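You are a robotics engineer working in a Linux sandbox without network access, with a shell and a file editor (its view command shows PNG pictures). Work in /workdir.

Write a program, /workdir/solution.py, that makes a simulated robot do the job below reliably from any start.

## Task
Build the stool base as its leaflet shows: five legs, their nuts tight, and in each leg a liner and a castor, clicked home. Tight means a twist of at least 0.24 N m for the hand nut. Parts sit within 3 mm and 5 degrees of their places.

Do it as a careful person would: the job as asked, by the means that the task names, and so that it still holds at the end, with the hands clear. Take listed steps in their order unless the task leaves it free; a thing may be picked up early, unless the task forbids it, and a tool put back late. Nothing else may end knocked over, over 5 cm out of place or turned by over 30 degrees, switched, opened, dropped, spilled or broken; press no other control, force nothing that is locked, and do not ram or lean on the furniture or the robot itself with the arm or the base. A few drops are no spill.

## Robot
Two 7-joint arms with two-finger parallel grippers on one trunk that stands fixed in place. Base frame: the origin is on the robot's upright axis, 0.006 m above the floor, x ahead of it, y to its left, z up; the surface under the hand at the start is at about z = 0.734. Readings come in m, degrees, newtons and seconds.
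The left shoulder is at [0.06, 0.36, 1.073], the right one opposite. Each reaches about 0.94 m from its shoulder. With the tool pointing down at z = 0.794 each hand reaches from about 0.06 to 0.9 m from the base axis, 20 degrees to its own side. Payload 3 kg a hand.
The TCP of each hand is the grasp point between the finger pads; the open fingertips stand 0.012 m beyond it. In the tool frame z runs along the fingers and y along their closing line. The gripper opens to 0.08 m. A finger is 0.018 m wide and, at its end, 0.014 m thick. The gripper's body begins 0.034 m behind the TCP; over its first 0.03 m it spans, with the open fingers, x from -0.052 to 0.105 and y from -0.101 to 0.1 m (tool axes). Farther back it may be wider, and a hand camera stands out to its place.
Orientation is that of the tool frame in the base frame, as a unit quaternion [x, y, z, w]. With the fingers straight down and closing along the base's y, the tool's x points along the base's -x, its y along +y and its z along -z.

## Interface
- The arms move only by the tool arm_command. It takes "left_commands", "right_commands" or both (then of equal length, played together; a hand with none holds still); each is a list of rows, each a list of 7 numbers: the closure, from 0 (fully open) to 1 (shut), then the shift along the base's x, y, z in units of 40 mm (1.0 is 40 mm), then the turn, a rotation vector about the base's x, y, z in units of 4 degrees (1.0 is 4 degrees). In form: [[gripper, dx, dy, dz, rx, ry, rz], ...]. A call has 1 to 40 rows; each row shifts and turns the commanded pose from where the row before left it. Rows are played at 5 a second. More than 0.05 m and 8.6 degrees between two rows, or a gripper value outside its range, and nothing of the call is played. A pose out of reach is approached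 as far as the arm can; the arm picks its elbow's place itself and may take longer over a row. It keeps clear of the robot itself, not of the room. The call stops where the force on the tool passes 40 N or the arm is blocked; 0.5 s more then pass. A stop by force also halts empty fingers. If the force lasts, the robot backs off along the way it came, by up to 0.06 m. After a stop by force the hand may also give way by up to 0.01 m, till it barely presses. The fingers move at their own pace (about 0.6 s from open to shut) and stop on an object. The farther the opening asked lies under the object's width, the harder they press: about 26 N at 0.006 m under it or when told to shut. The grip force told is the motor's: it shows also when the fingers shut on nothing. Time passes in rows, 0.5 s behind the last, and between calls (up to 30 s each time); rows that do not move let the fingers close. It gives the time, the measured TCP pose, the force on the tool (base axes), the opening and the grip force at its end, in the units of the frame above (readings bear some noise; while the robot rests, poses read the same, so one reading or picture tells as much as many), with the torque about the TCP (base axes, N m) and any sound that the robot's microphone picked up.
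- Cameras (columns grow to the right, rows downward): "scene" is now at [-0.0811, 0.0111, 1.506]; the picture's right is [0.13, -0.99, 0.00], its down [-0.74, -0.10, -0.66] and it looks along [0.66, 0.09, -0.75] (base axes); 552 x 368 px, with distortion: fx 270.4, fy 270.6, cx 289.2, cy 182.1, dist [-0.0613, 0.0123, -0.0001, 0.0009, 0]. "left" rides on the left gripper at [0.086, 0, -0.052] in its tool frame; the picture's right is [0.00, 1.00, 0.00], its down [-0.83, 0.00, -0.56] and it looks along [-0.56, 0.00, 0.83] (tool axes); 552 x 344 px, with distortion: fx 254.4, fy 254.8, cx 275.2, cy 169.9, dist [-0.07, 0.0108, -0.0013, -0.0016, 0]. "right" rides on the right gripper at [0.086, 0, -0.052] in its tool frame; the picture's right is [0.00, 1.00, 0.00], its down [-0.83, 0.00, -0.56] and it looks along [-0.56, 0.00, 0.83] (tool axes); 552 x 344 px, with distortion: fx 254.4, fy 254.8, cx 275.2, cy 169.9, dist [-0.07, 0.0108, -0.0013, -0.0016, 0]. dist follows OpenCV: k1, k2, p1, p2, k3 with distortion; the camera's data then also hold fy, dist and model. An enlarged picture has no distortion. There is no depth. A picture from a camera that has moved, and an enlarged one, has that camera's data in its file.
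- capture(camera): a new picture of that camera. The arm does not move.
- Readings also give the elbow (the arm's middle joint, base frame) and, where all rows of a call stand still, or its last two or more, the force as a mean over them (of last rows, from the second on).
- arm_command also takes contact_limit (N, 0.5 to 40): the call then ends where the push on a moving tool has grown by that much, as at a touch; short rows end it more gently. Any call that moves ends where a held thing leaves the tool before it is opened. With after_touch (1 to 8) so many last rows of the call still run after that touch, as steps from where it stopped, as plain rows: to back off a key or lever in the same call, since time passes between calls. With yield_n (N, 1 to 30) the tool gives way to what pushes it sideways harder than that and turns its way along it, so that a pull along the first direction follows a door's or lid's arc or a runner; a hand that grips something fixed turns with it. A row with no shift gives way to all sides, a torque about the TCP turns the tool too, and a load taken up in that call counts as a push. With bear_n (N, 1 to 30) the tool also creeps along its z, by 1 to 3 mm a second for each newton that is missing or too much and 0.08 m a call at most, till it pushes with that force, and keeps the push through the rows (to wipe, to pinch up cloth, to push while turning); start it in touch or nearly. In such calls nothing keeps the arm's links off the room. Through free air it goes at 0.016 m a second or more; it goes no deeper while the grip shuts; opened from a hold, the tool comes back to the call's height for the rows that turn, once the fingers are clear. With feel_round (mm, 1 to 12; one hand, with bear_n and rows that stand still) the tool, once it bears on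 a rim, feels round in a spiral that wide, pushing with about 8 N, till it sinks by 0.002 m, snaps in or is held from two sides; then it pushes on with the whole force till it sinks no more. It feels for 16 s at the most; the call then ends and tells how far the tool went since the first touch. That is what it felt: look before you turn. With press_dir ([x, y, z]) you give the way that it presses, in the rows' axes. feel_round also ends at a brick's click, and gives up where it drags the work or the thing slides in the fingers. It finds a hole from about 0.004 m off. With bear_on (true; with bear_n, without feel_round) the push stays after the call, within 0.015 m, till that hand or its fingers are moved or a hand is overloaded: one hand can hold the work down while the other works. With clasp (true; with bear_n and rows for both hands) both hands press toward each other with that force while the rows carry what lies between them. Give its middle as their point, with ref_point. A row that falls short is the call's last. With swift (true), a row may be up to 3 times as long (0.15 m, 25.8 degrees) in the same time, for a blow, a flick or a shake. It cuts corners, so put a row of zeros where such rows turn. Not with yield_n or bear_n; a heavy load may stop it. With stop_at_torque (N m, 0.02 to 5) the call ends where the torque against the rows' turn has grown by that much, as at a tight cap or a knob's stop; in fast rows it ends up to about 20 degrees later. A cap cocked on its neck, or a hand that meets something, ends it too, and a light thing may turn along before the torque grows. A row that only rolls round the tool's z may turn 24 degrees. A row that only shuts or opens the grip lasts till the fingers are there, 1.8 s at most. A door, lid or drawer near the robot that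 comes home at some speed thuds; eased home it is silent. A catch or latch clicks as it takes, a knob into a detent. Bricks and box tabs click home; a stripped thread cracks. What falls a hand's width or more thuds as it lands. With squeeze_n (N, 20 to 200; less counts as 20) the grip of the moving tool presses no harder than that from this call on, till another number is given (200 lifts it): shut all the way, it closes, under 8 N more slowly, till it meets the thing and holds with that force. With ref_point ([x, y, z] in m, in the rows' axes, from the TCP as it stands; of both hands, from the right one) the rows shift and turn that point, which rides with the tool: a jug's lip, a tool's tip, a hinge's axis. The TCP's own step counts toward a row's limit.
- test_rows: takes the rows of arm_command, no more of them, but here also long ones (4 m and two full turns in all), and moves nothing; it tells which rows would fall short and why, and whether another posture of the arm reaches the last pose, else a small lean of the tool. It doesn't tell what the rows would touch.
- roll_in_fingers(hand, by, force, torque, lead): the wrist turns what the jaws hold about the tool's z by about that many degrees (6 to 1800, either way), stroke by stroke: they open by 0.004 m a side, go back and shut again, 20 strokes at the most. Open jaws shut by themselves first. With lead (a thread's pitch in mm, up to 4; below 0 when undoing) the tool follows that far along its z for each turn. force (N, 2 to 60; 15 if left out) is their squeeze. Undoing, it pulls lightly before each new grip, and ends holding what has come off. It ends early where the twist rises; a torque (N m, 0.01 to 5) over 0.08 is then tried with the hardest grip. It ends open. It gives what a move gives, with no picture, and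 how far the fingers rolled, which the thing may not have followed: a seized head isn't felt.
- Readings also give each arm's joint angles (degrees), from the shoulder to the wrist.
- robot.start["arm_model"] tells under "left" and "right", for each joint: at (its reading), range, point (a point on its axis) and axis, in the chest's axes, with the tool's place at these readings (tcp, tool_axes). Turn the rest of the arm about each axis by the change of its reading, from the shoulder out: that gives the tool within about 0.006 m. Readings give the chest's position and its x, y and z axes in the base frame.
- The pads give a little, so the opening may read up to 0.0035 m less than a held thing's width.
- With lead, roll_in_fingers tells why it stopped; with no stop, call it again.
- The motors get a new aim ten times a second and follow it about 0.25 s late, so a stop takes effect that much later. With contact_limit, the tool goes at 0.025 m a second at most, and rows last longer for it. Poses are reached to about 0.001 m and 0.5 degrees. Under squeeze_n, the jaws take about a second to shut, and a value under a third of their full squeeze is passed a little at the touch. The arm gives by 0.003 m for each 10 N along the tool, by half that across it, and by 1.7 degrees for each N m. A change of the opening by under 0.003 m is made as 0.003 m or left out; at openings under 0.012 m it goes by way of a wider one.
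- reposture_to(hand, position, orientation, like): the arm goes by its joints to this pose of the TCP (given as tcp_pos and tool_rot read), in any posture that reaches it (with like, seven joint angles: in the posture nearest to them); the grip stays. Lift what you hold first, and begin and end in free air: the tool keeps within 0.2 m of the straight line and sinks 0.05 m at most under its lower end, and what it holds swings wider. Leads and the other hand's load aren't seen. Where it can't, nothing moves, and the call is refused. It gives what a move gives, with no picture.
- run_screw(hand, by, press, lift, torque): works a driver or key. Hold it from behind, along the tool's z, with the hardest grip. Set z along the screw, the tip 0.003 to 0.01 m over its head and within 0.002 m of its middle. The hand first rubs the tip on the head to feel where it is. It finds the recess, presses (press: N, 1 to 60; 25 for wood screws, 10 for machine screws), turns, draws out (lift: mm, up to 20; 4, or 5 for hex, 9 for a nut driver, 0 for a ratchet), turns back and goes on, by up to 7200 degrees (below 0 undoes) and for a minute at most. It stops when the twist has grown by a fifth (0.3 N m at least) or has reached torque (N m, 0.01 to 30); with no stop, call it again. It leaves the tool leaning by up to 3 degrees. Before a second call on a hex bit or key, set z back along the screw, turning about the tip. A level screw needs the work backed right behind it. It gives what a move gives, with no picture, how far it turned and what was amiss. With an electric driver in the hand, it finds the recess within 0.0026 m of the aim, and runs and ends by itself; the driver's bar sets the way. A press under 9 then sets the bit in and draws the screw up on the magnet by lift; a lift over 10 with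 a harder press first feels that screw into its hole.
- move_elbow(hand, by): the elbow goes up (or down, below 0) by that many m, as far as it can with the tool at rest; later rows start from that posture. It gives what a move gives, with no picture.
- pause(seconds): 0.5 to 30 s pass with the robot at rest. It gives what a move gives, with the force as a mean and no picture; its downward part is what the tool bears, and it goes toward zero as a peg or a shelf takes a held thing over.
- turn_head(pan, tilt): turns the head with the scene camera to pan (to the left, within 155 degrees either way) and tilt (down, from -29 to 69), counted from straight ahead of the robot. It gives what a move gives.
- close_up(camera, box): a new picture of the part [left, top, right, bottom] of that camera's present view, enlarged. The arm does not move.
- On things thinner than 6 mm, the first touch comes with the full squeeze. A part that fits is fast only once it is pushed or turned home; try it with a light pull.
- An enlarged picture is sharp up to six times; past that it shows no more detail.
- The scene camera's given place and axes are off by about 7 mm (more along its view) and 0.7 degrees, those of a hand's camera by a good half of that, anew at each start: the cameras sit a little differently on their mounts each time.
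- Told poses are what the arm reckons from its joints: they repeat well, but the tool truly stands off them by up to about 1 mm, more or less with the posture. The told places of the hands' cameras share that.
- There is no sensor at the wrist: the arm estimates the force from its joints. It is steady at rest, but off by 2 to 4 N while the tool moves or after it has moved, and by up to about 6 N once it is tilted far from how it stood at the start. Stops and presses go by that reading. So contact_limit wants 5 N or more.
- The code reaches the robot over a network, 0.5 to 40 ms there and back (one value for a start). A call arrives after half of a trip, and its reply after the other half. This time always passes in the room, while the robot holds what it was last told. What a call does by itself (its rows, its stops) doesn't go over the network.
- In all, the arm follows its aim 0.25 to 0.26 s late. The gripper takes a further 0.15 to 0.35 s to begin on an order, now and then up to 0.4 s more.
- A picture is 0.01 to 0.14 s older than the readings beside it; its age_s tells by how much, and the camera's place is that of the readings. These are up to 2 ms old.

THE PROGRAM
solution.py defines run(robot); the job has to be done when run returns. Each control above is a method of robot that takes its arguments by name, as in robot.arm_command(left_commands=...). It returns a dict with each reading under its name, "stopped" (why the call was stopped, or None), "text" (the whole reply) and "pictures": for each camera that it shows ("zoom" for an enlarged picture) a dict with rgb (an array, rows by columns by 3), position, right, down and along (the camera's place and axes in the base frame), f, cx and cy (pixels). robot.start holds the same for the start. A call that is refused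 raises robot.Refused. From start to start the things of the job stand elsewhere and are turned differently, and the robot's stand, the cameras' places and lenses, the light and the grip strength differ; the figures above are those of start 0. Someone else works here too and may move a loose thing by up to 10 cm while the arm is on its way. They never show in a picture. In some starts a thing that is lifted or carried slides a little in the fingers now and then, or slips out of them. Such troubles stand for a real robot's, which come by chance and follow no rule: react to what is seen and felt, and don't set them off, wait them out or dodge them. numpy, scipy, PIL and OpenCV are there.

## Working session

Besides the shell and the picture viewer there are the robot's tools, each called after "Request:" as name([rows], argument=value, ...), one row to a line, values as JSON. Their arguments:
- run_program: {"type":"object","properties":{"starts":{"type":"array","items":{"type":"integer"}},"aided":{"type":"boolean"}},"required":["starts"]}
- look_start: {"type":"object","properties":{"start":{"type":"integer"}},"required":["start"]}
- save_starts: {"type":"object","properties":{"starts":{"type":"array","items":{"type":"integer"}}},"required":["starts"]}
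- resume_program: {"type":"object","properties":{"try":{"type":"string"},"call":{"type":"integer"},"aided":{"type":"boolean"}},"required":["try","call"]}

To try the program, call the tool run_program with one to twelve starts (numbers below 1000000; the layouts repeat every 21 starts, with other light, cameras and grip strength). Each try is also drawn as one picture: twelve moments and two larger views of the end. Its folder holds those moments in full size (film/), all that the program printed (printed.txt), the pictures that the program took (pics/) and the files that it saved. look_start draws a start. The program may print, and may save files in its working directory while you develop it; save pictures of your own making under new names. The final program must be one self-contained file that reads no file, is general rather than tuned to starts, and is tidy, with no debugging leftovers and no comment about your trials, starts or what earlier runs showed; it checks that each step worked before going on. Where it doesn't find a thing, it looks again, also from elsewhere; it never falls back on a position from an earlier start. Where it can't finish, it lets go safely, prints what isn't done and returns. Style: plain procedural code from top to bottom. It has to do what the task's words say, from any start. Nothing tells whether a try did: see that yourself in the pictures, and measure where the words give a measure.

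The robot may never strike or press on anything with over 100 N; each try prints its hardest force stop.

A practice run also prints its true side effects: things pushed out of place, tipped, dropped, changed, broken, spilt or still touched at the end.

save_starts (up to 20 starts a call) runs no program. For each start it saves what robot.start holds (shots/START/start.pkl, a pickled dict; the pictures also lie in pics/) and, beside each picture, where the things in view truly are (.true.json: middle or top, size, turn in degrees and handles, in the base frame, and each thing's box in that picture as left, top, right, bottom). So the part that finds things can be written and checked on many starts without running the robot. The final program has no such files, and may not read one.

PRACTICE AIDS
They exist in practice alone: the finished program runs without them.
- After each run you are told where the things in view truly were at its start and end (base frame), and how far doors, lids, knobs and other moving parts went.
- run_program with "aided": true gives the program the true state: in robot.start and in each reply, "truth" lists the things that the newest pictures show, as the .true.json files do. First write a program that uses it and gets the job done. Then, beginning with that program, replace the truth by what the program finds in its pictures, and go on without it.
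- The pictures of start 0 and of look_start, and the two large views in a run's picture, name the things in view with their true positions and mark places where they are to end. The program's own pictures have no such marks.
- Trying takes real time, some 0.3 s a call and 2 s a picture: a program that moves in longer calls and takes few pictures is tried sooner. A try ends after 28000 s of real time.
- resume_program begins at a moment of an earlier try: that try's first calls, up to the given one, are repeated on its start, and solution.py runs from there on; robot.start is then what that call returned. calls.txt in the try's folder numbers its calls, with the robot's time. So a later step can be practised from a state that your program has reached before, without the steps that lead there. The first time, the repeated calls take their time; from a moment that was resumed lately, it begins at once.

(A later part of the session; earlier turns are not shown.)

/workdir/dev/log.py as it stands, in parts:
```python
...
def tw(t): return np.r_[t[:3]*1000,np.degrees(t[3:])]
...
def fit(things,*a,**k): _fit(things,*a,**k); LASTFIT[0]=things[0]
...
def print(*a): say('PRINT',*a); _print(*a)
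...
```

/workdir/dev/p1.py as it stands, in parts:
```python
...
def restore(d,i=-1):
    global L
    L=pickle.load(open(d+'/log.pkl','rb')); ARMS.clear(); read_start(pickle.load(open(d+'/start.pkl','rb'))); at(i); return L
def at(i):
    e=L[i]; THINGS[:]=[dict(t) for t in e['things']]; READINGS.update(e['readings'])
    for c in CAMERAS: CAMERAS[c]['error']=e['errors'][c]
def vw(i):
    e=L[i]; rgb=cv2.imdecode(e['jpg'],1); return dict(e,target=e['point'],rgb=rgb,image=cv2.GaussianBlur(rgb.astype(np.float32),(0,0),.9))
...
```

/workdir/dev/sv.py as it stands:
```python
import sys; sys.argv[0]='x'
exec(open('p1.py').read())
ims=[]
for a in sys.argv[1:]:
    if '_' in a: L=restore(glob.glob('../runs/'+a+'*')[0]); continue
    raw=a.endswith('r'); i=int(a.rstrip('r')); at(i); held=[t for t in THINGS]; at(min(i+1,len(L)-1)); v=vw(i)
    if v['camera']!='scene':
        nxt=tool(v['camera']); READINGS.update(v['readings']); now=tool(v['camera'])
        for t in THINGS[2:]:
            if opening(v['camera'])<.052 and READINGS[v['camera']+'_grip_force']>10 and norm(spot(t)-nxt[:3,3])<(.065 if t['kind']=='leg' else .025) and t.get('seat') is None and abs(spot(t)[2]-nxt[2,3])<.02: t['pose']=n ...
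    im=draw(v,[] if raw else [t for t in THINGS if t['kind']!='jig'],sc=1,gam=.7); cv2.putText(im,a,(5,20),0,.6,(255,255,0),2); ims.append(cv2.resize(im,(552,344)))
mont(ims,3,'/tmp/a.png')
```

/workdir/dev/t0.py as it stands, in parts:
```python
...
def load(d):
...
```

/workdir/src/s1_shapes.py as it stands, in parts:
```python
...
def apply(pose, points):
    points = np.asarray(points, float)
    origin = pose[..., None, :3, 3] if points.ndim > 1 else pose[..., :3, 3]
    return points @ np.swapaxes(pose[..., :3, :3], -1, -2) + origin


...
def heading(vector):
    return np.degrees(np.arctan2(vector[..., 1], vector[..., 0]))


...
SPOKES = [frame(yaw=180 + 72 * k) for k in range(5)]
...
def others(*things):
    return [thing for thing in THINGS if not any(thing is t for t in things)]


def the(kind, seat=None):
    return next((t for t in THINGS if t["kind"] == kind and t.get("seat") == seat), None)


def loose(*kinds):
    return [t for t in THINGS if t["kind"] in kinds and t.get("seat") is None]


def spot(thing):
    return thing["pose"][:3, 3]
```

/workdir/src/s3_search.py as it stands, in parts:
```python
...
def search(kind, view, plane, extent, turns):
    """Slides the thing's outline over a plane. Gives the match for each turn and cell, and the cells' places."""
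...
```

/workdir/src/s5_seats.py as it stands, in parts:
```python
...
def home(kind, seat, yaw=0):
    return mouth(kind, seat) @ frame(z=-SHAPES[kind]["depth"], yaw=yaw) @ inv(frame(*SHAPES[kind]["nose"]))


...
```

```bash
cd /workdir/dev; cat fin.py; python3 fin.py 024 | cut -c1-220; cat > q.py <<'E'
exec(open('p1.py').read())
for d in sorted(glob.glob('../runs/02[14]_*')):
    try: restore(d,-1)
    except Exception as e: continue
    out=[]
    for s in range(5):
        first=None
        for i in range(0,len(L)):
            p=next((t for t in L[i]['things'] if t['kind']=='leg' and t.get('seat')==s),None)
            if p:
                v=apply(inv(L[i]['things'][1]['pose']@SPOKES[s])@p['pose'],(.08,0,.012))[1]*1000
                if first is None: first=v
        out.append('%5.1f>%4.1f'%(first,v) if first is not None else '--')
    print(d[8:].ljust(14),*out)
E
python3 q.py
```

```text
import sys; A=sys.argv[1:]; sys.argv=['x']
exec(open('p1.py').read())
import re
KN={'stool leg':'leg','hand nut':'nut','socket liner':'liner','new castor':'castor'}
np.set_printoptions(precision=1)
for d in sorted(sum((glob.glob('../runs/'+a+'*') for a in A),[])):
    txt=open(d+'/out.txt').read()
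    if 'is built' not in txt: continue
    restore(d); H=the('hub')['pose']; last={}; names=set()
    done={(k,int(s)):int(c) for c,k,s in re.findall(r'#(\d+) DONE (\w+) (\d)',txt)}
    for e in L[:-1]:
        for t in e['truth'] or []:
            k=KN.get(t['name']); names.add(t['name'])
            if not k: 
                if 'hub' in t['name']: last['hub']=t
                continue
            for s in range(5):
                p=apply(inv(H@SPOKES[s]),t['centre'])-dict(leg=(.135,0,.036),nut=(.055,0,.0535),liner=(.215,0,.044),castor=(.215,0,.0735))[k]
                if norm(p)<.02 and e['call']>=done[('nut' if k=='leg' else k,s)]: last[k,s]=np.r_[p*1000,t['tilt']]
    print(d[8:],'hub',last.get('hub',{}).get('turn'),'hub-jig',tw(inv(the('jig')['pose'])@H)[[0,1,5]])
    for k,cols in (('leg',[0,1,3]),('nut',[1,2]),('liner',[0,1,2]),('castor',[2,3])):
        print('  ',k,*[last[k,s][cols] if (k,s) in last else '-' for s in range(5)])
print(names)
024_start1002 hub None hub-jig [-0.3  0.7 -0.1]
   leg [0.  1.5 0. ] [1.7 0.2 0. ] [-0.3 -2.7  0. ] [-1.8  1.4  0. ] [-1.5 -0.1  0. ]
   nut [1.2 2. ] - [-1.8  2. ] [-0.5  2. ] -
   liner [0.4 1.7 0.6] [1.3 1.4 0.5] [-0.4 -4.4  0.4] [-1.9  4.1  0.4] [-0.9 -0.4  0.5]
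   castor - [1. 0.] [0.9 0. ] - [1. 0.]
024_start1003 hub None hub-jig [-0.3 -0.1  0.1]
   leg [-0.3 -0.6  0. ] [-1.9 -1.4  0. ] [-1.3  0.3  0. ] [0.4 0.1 0. ] [ 0.6 -0.1  0. ]
   nut [-1.6  1.7] [-0.6  1.7] [0.9 1.7] - -
   liner [-0.3  0.4  0.2] [-0.3 -1.3  1.2] [-1.3  1.   0.2] [ 0.2 -0.3  0.2] [-0.   0.3  0.2]
   castor [0.7 0. ] [1.7 0. ] [0.7 0. ] - -
024_start1014 hub None hub-jig [ 0.  -1.  -0.2]
   leg [-1.1 -0.1  0. ] [-0.4 -0.1  0. ] [-1.1  0.7  0. ] [-0.1  0.8  0. ] [0.1 1.2 0. ]
   nut [0.3 2.5] - - [0.6 2.6] [0.6 2.5]
   liner [-0.1 -0.5  1. ] [-1.   0.8  1.1] [-0.5  1.3  1.1] [0.4 1.8 1. ] [0.8 2.9 1. ]
   castor - - [1.6 0. ] [1.5 0. ] [1.5 0. ]
024_start1018 hub None hub-jig [-0.4 -0.2 -0.6]
   leg [-0.   1.5  0. ] [-0.1  0.7  0. ] [-0.5  0.4  0. ] [-0.4  2.4  0. ] [-0.2  1.4  0. ]
   nut [-0.4  0.8] - - [0.6 0.8] [0.7 0.8]
   liner [0.5 4.3 0.3] [-0.3  1.5  0.3] [-0.2  0.6  0.3] [-0.5  4.2  0.3] [0.3 4.  0.3]
   castor - [0.8 0. ] [0.8 0. ] [0.8 0. ] -
024_start2107 hub None hub-jig [-0.4 -0.4  0. ]
   leg [ 1.  -0.1  0. ] [-0.4 -0.6  0. ] [-0.8 -1.5  0. ] [-1.5  0.   0. ] [-0.   0.4  0. ]
   nut [0.1 1.7] [-1.1  1.6] - - [0.7 1.6]
   liner [1.4 0.6 0.2] [-0.8  1.1  0.2] [-1.3 -1.9  0. ] [-1.3 -1.   0. ] [0.6 0.7 0.1]
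   castor [0.7 0. ] - [0.6 0. ] [0.5 0. ] -
021_start64     -1.1> 0.4   0.4> 0.9   0.0>-1.0   1.3> 0.9   0.3> 0.4
021_start65    -- -- -- -- --
021_start70    -- -- -- -- --
021_start75      0.1> 1.9   1.9> 0.9   2.0> 1.9   1.1> 1.2   2.3> 2.2
021_start76      0.6>-0.3  -1.2>-1.0  -1.0>-0.7  -2.0>-1.4  -0.4>-2.2
021_start77      2.0> 1.9   1.3> 0.0   0.7> 0.3   0.4> 0.5   0.0>-0.4
021_start78    --   1.9> 3.4  -0.1> 0.1   1.9> 0.8  -0.7>-0.5
021_start79      0.2> 0.4  -1.9>-1.4   0.2> 1.5  -0.0>-1.2  -0.4>-0.1
021_start80     -1.3>-2.3   0.6>-0.4  -1.0>-2.4   0.9>-0.2   0.4> 0.6
021_start81    -- --   0.7> 0.7 -- --
021_start82      0.2> 1.3  -0.1> 0.5  -0.5>-0.9  -0.6>-0.9   0.6> 1.1
021_start83      1.5> 1.5   2.3> 2.3   0.9> 4.8   0.7> 2.1   2.0> 2.0
024_start1002    2.0> 0.9   2.5> 1.8  -0.5>-3.4   3.9> 5.3   0.7> 0.1
024_start1003    1.3> 2.3  -0.4>-0.6  -0.6>-0.1  -0.8>-0.8   1.6> 1.6
024_start1014   -1.8>-0.9  -0.9> 0.6  -0.8>-0.4  -0.8>-0.7   0.5> 1.9
024_start1016    0.6> 1.3  -0.4>-1.2   0.6> 0.0   0.7> 3.0  -0.2> 1.9
024_start1018    1.8> 1.4   0.6>-1.2  -0.7>-2.3   0.1> 1.5   0.6> 1.0
024_start2107    0.4> 0.8   2.3> 1.1  -0.8>-1.3   1.7>-0.7   2.8> 0.9
024_start2117    1.7> 1.3   0.8> 0.4  -1.7>-1.8   2.1> 1.1  -0.8>-0.2
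024_start2118    0.0> 0.2   0.3> 1.0   1.0> 3.1   0.2> 0.7   0.8>-0.2
024_start2123    1.7> 1.3   1.4> 1.6   0.4> 1.3  -0.4>-3.5  -0.2> 0.8
024_start2126   -0.0>-2.6   1.8> 1.7  -1.1> 3.4   0.4>-0.6  -1.7>-3.0
024_start2141    3.0> 0.1   0.6>-2.5  -0.5>-2.4   0.8>-2.8   1.0>-3.6
024_start2160    1.8> 1.3   1.2>-0.1   1.0> 0.4  -0.7> 0.1   1.2>-0.9Traceback (most recent call last):
  File "/workdir/dev/fin.py", line 19, in <module>
    if norm(p)<.02 and e['call']>=done[('nut' if k=='leg' else k,s)]: last[k,s]=np.r_[p*1000,t['tilt']]
                                  ~~~~^^^^^^^^^^^^^^^^^^^^^^^^^^^^^^
KeyError: ('castor', 0)
```

```bash
cd /workdir/dev; cat > tr.py <<'E'
import sys; A=sys.argv[1:]; sys.argv=['x']
exec(open('p1.py').read())
import re
np.set_printoptions(precision=1)
for a in A:
    d=glob.glob('../runs/'+a)[0]; restore(d); J=the('jig')['pose']; txt=open(d+'/out.txt').read()
    ev=[(int(c),k) for c,k in re.findall(r'#(\d+) ((?:DONE|PLAN) \w+ \d)',txt)]
    print(d); last={}
    for i,e in enumerate(L[:-1]):
        for t in e['truth'] or []:
            c=apply(inv(J),t['centre'])
            if 'hub' in t['name']: key='hub'; v=np.r_[c[:2]*1000,t.get('turn') or 0]
            elif t['name']=='stool leg' and abs(norm(c[:2])-.135)<.008 and abs(c[2]-.036)<.003:
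                s=int(round((heading(c)-180)/72))%5; key=s; p=apply(inv(J@SPOKES[s]),t['centre'])
                v=np.r_[p[0]*1000-135,p[1]*1000,(t['turn']-heading((J@SPOKES[s])[:3,0])+90)%180-90]
            else: continue
            if key not in last or np.abs((v-last[key])/[1.1,1.1,.3]).max()>1:
                print('  v%d'%i,'#%d'%e['call'],([k for c,k in ev if c<e['call']] or [''])[-1],'|',key,v); last[key]=v
print(t)
E
python3 tr.py 024_start2126 024_start1002 024_start2141
```

```text
../runs/024_start2126Traceback (most recent call last):
  File "/workdir/dev/tr.py", line 15, in <module>
    v=np.r_[p[0]*1000-135,p[1]*1000,(t['turn']-heading((J@SPOKES[s])[:3,0])+90)%180-90]
                                     ~^^^^^^^^
KeyError: 'turn'
```

```bash
cd /workdir/dev; python3 - <<'E'
import pickle
L=pickle.load(open('../runs/024_start2126/log.pkl','rb'))
seen=set()
for i in (80,81,82,83,84,150,207):
  for t in L[i]['truth']:
    if t['name'] not in seen: seen.add(t['name']); print(t)
E
```

```text
{'name': 'stool leg', 'centre': [0.462, -0.175, 0.754], 'size': [0.197, 0.036, 0.024], 'yaw': -103.0, 'tilt': 21, 'foot_top_z': [0.731, 0.777]}
{'name': 'socket liner', 'centre': [0.559, 0.389, 0.765], 'size': [0.026, 0.026, 0.024], 'yaw': -95.0, 'tilt': 0, 'foot_top_z': [0.753, 0.777]}
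{'name': 'hand nut', 'centre': [0.554, 0.331, 0.777], 'size': [0.032, 0.03, 0.017], 'yaw': -95.0, 'tilt': 0, 'foot_top_z': [0.769, 0.786]}
{'name': 'new castor', 'centre': [0.528, 0.274, 0.767], 'size': [0.045, 0.05, 0.077], 'yaw': -175.0, 'tilt': 90, 'foot_top_z': [0.745, 0.79]}
```

```bash
cd /workdir/dev; sed -i "s/t\['turn'\]/t['yaw']/; s/t.get('turn')/t.get('yaw')/" tr.py; python3 tr.py 024_start2126 024_start1002 024_start2141
```

```text
../runs/024_start2126
  v77 #180 PLAN leg 2 | 2 [ 1.1 -1.   0.4]
  v85 #228 PLAN leg 3 | 3 [-1.5 -0.8  0.4]
  v97 #313 PLAN leg 4 | 4 [-1.9 -1.4 -0.6]
  v105 #368 PLAN leg 1 | 1 [1.7 0.8 0.4]
  v113 #430 PLAN leg 0 | 0 [ 0.3 -0.4 -0.6]
  v127 #531 PLAN nut 2 | 2 [ 0.4 -0.3  1.4]
  v136 #622 PLAN nut 3 | 2 [0.6 2.5 2.4]
  v154 #812 PLAN nut 1 | 2 [0.5 1.1 2.4]
  v161 #852 PLAN nut 0 | 4 [-2.6 -0.2 -0.6]
  v161 #852 PLAN nut 0 | 3 [-2.9 -1.2  0.4]
  v210 #1173 PLAN liner 2 | 4 [-1.9 -1.4 -0.6]
../runs/024_start1002
  v73 #174 PLAN leg 2 | 2 [-1.5 -1.7 -0.6]
  v79 #233 PLAN leg 3 | 3 [-1.7  1.9  1.4]
  v93 #315 PLAN leg 4 | 4 [-0.3  0.7  0.4]
  v99 #377 PLAN leg 1 | 1 [1.  0.4 0.4]
  v113 #454 PLAN leg 0 | 0 [1.4 0.5 0.4]
  v127 #558 PLAN nut 2 | 2 [-1.9 -3.1 -0.6]
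  v127 #558 PLAN nut 2 | 1 [ 1.2 -0.5  1.4]
  v143 #693 PLAN nut 4 | 2 [-1.5 -1.7 -0.6]
  v145 #755 PLAN nut 4 | 1 [0.  0.2 1.4]
  v161 #902 PLAN nut 0 | 1 [ 0.2 -0.8  0.4]
  v222 #1359 PLAN castor 2 | 2 [-1.9 -3.1 -0.6]
  v222 #1359 PLAN castor 2 | 4 [-0.3  0.7 -0.6]
  v228 #1398 PLAN castor 3 | 4 [-0.3  0.7  0.4]
  v258 #1590 PLAN castor 0 | 4 [-0.7 -0.2 -0.6]
../runs/024_start2141
  v73 #182 PLAN leg 2 | 2 [-1.7 -0.   0.1]
  v79 #236 PLAN leg 3 | 3 [-0.2  1.5  0.1]
  v85 #293 PLAN leg 4 | 4 [0.2 0.9 0.1]
  v91 #350 PLAN leg 1 | 1 [-0.1 -0.4  0.1]
  v105 #442 PLAN leg 0 | 0 [-0.4  2.   1.1]
  v157 #952 PLAN nut 0 | 0 [-0.6 -0.   0.1]
  v157 #952 PLAN nut 0 | 3 [-0.  -1.4 -0.9]
  v157 #952 PLAN nut 0 | 4 [ 0.3 -1.3 -0.9]
  v157 #952 PLAN nut 0 | 2 [-1.5 -2.2 -0.9]
  v157 #952 PLAN nut 0 | 1 [-0.7 -2.6 -0.9]
{'name': 'new castor', 'centre': [0.485, 0.496, 0.801], 'size': [0.045, 0.05, 0.077], 'yaw': -77.0, 'tilt': 4, 'foot_top_z': [0.761, 0.841]}
```

```bash
cd /workdir; ls runs/024_start1018 runs/024_start1018/film; ls runs/*.png | tail -3
```

```text
runs/024_start1018:
calls.txt
film
film.png
log.pkl
out.txt
pics
printed.txt
push.pkl
solution.py
start.pkl

runs/024_start1018/film:
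00_0s.png
01_62s.png
02_129s.png
03_221s.png
04_347s.png
05_537s.png
06_820s.png
07_1013s.png
08_1244s.png
09_1535s.png
10_1889s.png
11_2151s.png
```

View /workdir/runs/024_start1018/film.png

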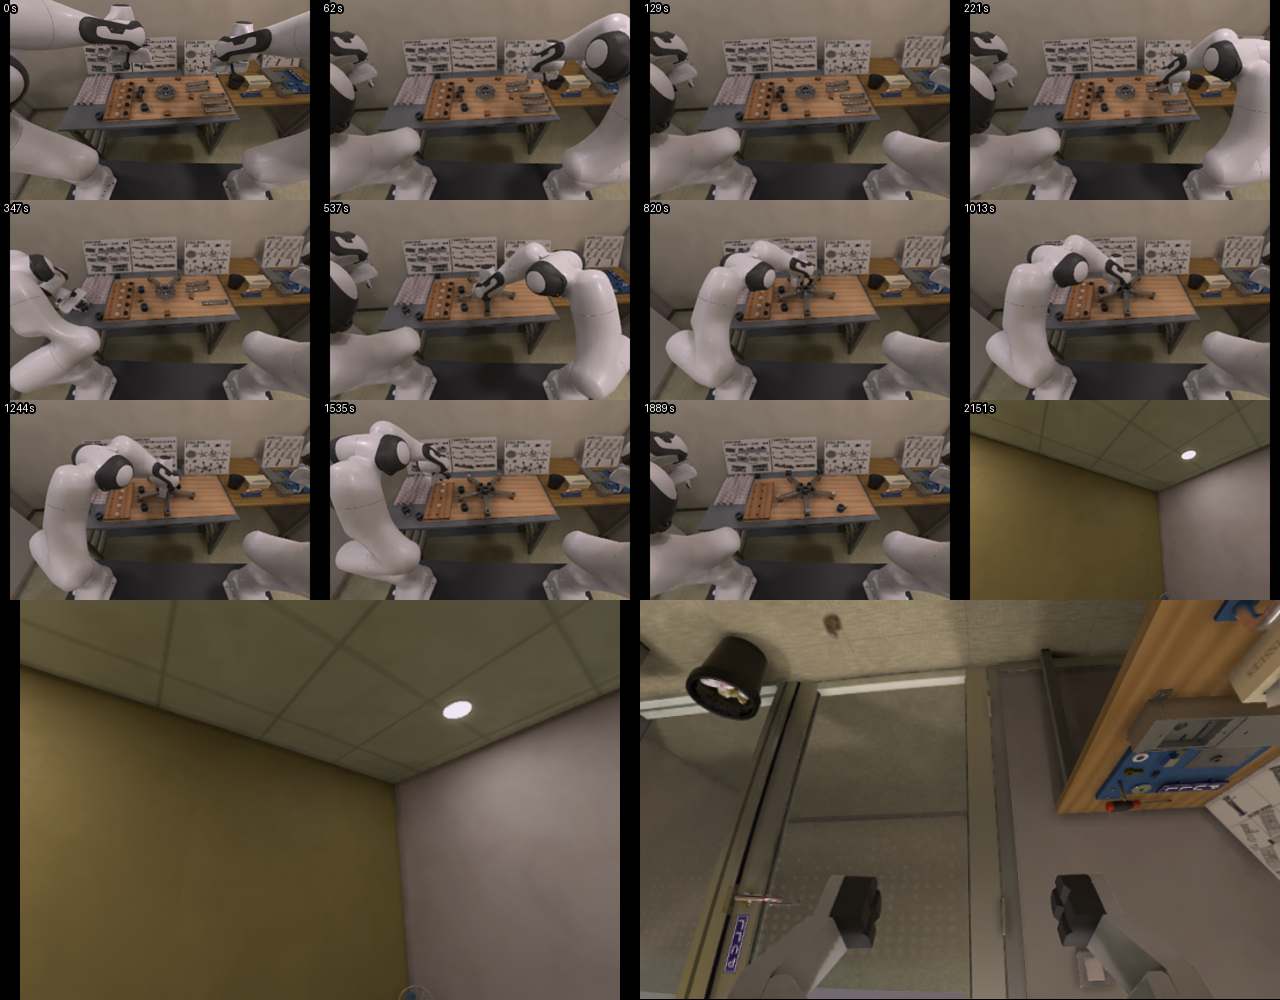

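```bash
cd /workdir/dev; cat > al.py <<'E'
import sys; A=sys.argv[1:]; sys.argv=['x']
exec(open('p1.py').read())
import re
np.set_printoptions(precision=1)
for d in sorted(sum((glob.glob('../runs/'+a+'*') for a in A),[])):
    restore(d); txt=open(d+'/out.txt').read(); print(d[8:])
    for blk in re.findall(r'PLAN nut \d.*?DONE nut \d',txt,re.S):
        ids=[int(i) for i in re.findall(r'sight v(\d+)',blk)][-2:]
        if not ids: continue
        at(ids[-1]); vs=[vw(i) for i in ids]; hub=the('hub'); held=min(loose('nut'),key=lambda t:norm(spot(t)-spot(hub))); O=others(held); J=the('jig')['pose']
        fit([hub],vs,(.002,.002,.0005,.01,.01,3),O,(.004,.003,.002,.001,.001))
        out=[]
        for s in range(5):
            g=the('leg',s); fit([g],vs,(.002,.002,.0005,.01,.01,3),O,(.005,.004,.003,.002,.001,.001))
            r=inv(home('leg',s))@g['pose']; out.append('%4.1f/%4.1f%s'%(r[1,3]*1000,heading(r[:3,0]),' ' if g['score']>.4 and g['seen']>80 else '?'))
        print('  ',blk[5:10],'hub',tw(inv(J)@hub['pose'])[[0,1,5]],'%.2f'%hub['score'],*out)
E
python3 al.py 024_start2126 024_start1002 024_start2141 024_start1018 021_start83 024_start2118
```

```text
021_start83
   nut 2 hub [1.1 0.7 0.2] 0.64 -0.7/ 0.4   0.8/-0.0   0.5/-0.8  -1.2/-0.4   2.0/ 0.1 
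   nut 3 hub [-0.   0.4 -0.4] 0.65  1.9/ 1.0?  1.8/ 1.7?  0.8/ 0.2   0.7/ 0.6   2.0/ 0.2 
024_start1002
   nut 2 hub [-0.6  0.5  0.2] 0.67 -1.0/-0.1? -0.2/ 0.4  -0.3/-0.6   2.5/ 2.1  -1.7/ 0.2 
   nut 3 hub [-0.7  0.5 -0.5] 0.68  1.8/ 1.0?  1.8/ 1.3  -0.1/-0.9   1.6/ 1.2  -0.3/ 0.9 
   nut 4 hub [-0.7  0.3 -0.4] 0.65  1.0/ 1.4   1.0/ 1.1  -0.0/-0.7?  2.1/ 1.3?  0.5/ 0.3 
   nut 1 hub [-0.3  0.5 -0.1] 0.71  1.0/ 0.3   0.2/ 1.2   0.2/ 0.4?  3.3/ 1.5? -0.7/-0.6 
   nut 0 hub [-0.3  0.7  0.7] 0.66 -1.6/-0.8  -0.8/-0.6  -3.4/-1.4   0.0/-0.2? -1.9/-1.0?
024_start1018
   nut 2 hub [-0.4  0.6  0.5] 0.63 -0.5/-0.0? -0.5/-0.0   0.3/-0.6  -2.3/-0.2  -0.3/ 0.1 
   nut 3 hub [-0.  -0.6 -0.7] 0.67  2.2/ 1.7?  0.6/ 0.6   0.9/-0.1   1.7/ 1.3   3.2/ 1.7 
   nut 4 hub [ 0.2  0.7 -1. ] 0.65  2.9/ 2.3   1.7/ 1.6   0.4/ 0.4?  1.9/ 1.5?  2.3/ 1.7 
   nut 1 hub [-0.4 -0.5 -0.3] 0.63  1.4/ 1.2   0.7/ 0.8   0.5/ 1.0?  1.0/ 1.4   1.8/ 1.7 
   nut 0 hub [-0.4 -0.2 -0.5] 0.60  1.4/ 1.4   0.9/ 0.9   1.5/ 0.2?  1.8/ 1.1   1.4/ 1.0 
024_start2118
   nut 2 hub [ 0.3  0.2 -0. ] 0.58 -0.9/-0.3  -0.4/ 0.1   1.2/-0.2  -1.0/-0.2  -1.6/-0.4?
   nut 3 hub [ 0.4  0.1 -0.1] 0.67  0.1/ 0.3  -1.6/-0.7   2.3/-0.1  -0.0/ 0.0  -1.2/-0.4 
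   nut 4 hub [ 0.1 -0.  -0.2] 0.67  0.1/-0.1   1.7/ 0.7?  1.5/ 0.7  -0.0/ 0.3   0.4/ 0.1 
   nut 1 hub [0.4 0.9 0.6] 0.53 -0.9/-0.7  -2.0/-0.2  -0.0/-0.1  -1.6/-0.6? -1.6/-0.8?
   nut 0 hub [-0.6  0.5 -0. ] 0.63 -0.1/-0.0   1.0/ 0.3?  0.9/-0.0  -0.7/-0.3  -1.0/-0.3 
024_start2126
   nut 2 hub [ 0.5  0.4 -0.6] 0.64  2.2/ 0.3?  1.1/ 0.6   1.0/ 0.2   1.1/ 1.0   0.6/ 0.4?
   nut 3 hub [-0.4 -0.  -1. ] 0.70  0.8/ 0.3   3.3/ 1.7?  2.9/ 1.9   1.3/ 1.8   0.2/ 0.9 
   nut 4 hub [-0.2  0.2  0.1] 0.69 -0.6/-1.2   1.8/ 1.0?  3.8/ 1.6  -1.1/ 0.0  -2.5/-0.7 
   nut 1 hub [0.3 0.4 0. ] 0.64 -0.5/-0.8  -0.4/ 0.5   3.2/ 1.8   0.1/ 0.1? -1.4/-0.4?
   nut 0 hub [-0.3 -0.  -0.1] 0.69 -2.1/-0.9  -0.2/ 0.4   1.0/ 1.4   0.7/-0.4  -1.4/-0.5 
024_start2141
   nut 2 hub [-0.2 -0.1  0.3] 0.65  1.2/ 0.5? -0.4/-1.0  -0.4/-0.1   0.1/-0.1   0.8/ 0.2 
   nut 3 hub [-0.3 -0.1  0.6] 0.65  0.9/ 0.2  -1.9/-0.2  -2.6/-1.8  -1.7/-0.6  -0.5/-0.4 
   nut 4 hub [-0.6  0.2  0.2] 0.64  1.2/ 0.7   0.2/-0.1   1.0/-0.0? -0.0/ 0.1?  0.0/-0.1 
   nut 1 hub [-0.6  0.2  0.6] 0.64  0.0/-0.2  -0.8/-0.9  -0.9/-0.7? -0.6/-0.9  -0.6/-0.4 
   nut 0 hub [-0.1  0.2 -0.4] 0.70  2.6/ 1.3   1.4/ 0.2   0.7/ 0.2?  1.4/ 0.3?  1.1/ 0.5 
```

```bash
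cd /workdir/dev; ./o 024_start2126 . 120 | awk '/PLAN nut 0/{c=1} /PLAN liner/{c=0} c' | grep -v roll; python3 sv.py 024_start2126 158r 160r 162r 163r 164r 166r 024_start1018 84r 85r 86r
```

```text
#814 PLAN nut 0 nut [99 278 33] left cost 0.6 grip [1 -1 7] 30 0 lean 10 cam-0.2 -> 0 lean 10 cam-0.2 1s
#818 confirm v156 nut True 0.68 [-0.4 0.4 0 0 0 0.1] err [76.8 240.7 -22.1] tilt 0/0
#829 hold v157 0.53 n89 [0.2 0.6 -0.3 0.1 0.4 -0.1] open 0.0301 err [-47.9 -42.9 88.7] tilt 0/0
#830 sight v158 0.71 n344 [-0.6 -0.3 -0.2 0]
#833 hold v159 0.52 n90 [0.5 0 -0.2 0 0.1 -0.2] open 0.0301 err [-42.6 -46.5 19.6] tilt 0/0
#834 sight v160 0.70 n502 [0.1 0 0 0]
#848 push p10 short 0.6 from [0.2 -0.7] end [-1 0.3 0.6 0.1 0.1 -0.2] F [-0.1 1.5 6.3] open 30.1 7:3 1:3 1:4 1:6
#852 confirm v161 nut True 0.47 [0.2 -0.2 0.1 0 0 1.6] err [-42.2 -47.2 7.5] tilt 0/0
#855 confirm v162 nut True 0.55 [-0.7 -0.2 0 0 0 0.9] err [-42.8 -47.4 7.5] tilt 0/0
#916 inspect v163 nut [-55 0 55] 0.52>0.53 moved 1 seat 0 err [-42.2 -47.3 -0.4] tilt 0/0
#916 DONE nut 0 wall 2267
```

View /tmp/a.png

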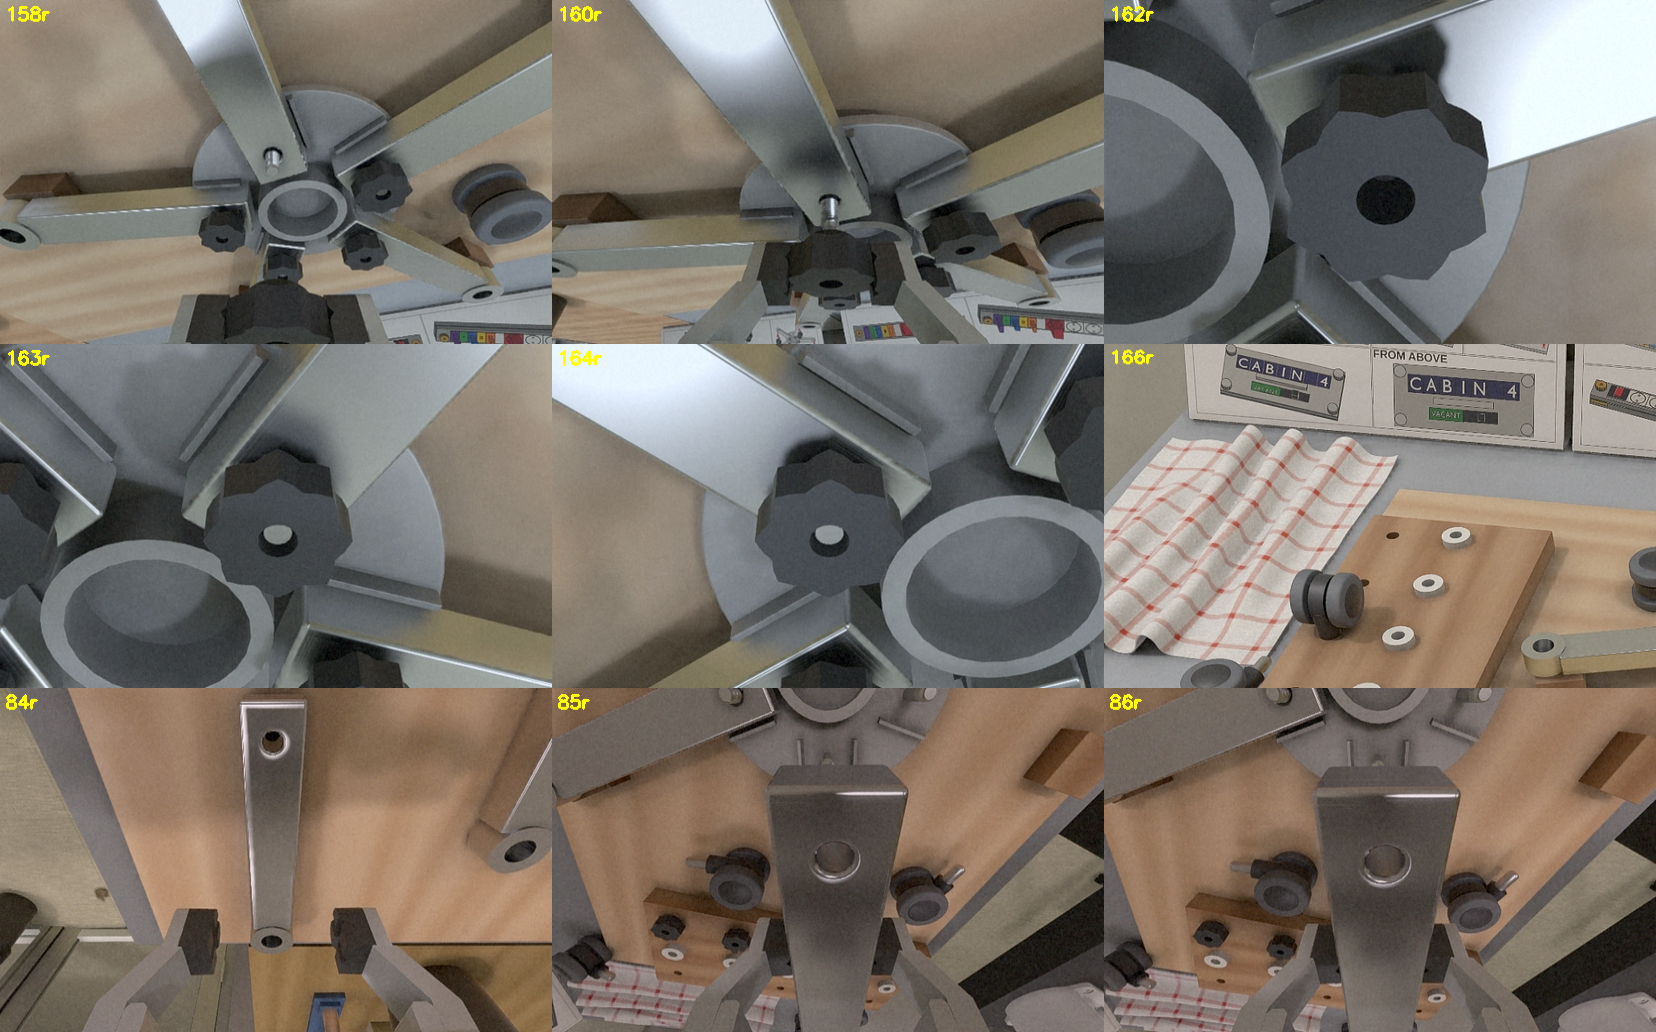

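```bash
cd /workdir/dev; python3 - <<'E'
import pickle,glob,re,numpy as np,collections
R=collections.defaultdict(list)
for d in sorted(glob.glob('../runs/024_*')):
    L=pickle.load(open(d+'/log.pkl','rb'))
    for l in open(d+'/out.txt'):
        m=re.search(r'inspect v(\d+) (\w+) \[(.*?)\] score \S+>(\S+)',l)
        if m and 'GONE' not in l:
            e=L[int(m[1])+2]; J=np.linalg.inv(e['things'][1]['pose']); p=np.array(m[3].split(),float)
            t=min((t for t in e['things'] if t['kind']==m[2]),key=lambda t:np.linalg.norm((J@t['pose'])[:3,3]*1000-p))
            R[m[2]].append((int(t['seen']),round(float(t['score']),2),d[17:],m[1]))
for k,v in R.items(): v.sort(); print(k,len(v),v[:7],v[len(v)//2])
E
```

```text
leg 83 [(525, 0.63, '2118', '118'), (527, 0.61, '2126', '106'), (529, 0.62, '1014', '90'), (530, 0.62, '2123', '87'), (533, 0.61, '1002', '100'), (533, 0.62, '2126', '98'), (533, 0.65, '2118', '80')] (572, 0.62, '1003', '30')
castor 98 [(123, 0.55, '1016', '261'), (233, 0.5, '2141', '46'), (424, 0.65, '2107', '36'), (425, 0.54, '1014', '36'), (429, 0.63, '2141', '44'), (432, 0.57, '2126', '36'), (434, 0.55, '1016', '36')] (475, 0.7, '2107', '40')
liner 63 [(240, 0.9, '1003', '48'), (240, 0.9, '2126', '46'), (248, 0.81, '1016', '54'), (248, 0.82, '1016', '62'), (248, 0.84, '1014', '54'), (250, 0.8, '2141', '48'), (250, 0.84, '2141', '52')] (260, 0.83, '2123', '48')
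nut 124 [(114, 0.59, '2118', '64'), (177, 0.68, '1003', '168'), (178, 0.68, '1016', '70'), (178, 0.7, '1014', '60'), (178, 0.71, '2160', '56'), (178, 0.72, '2107', '72'), (178, 0.72, '2160', '62')] (181, 0.58, '2117', '144')
```

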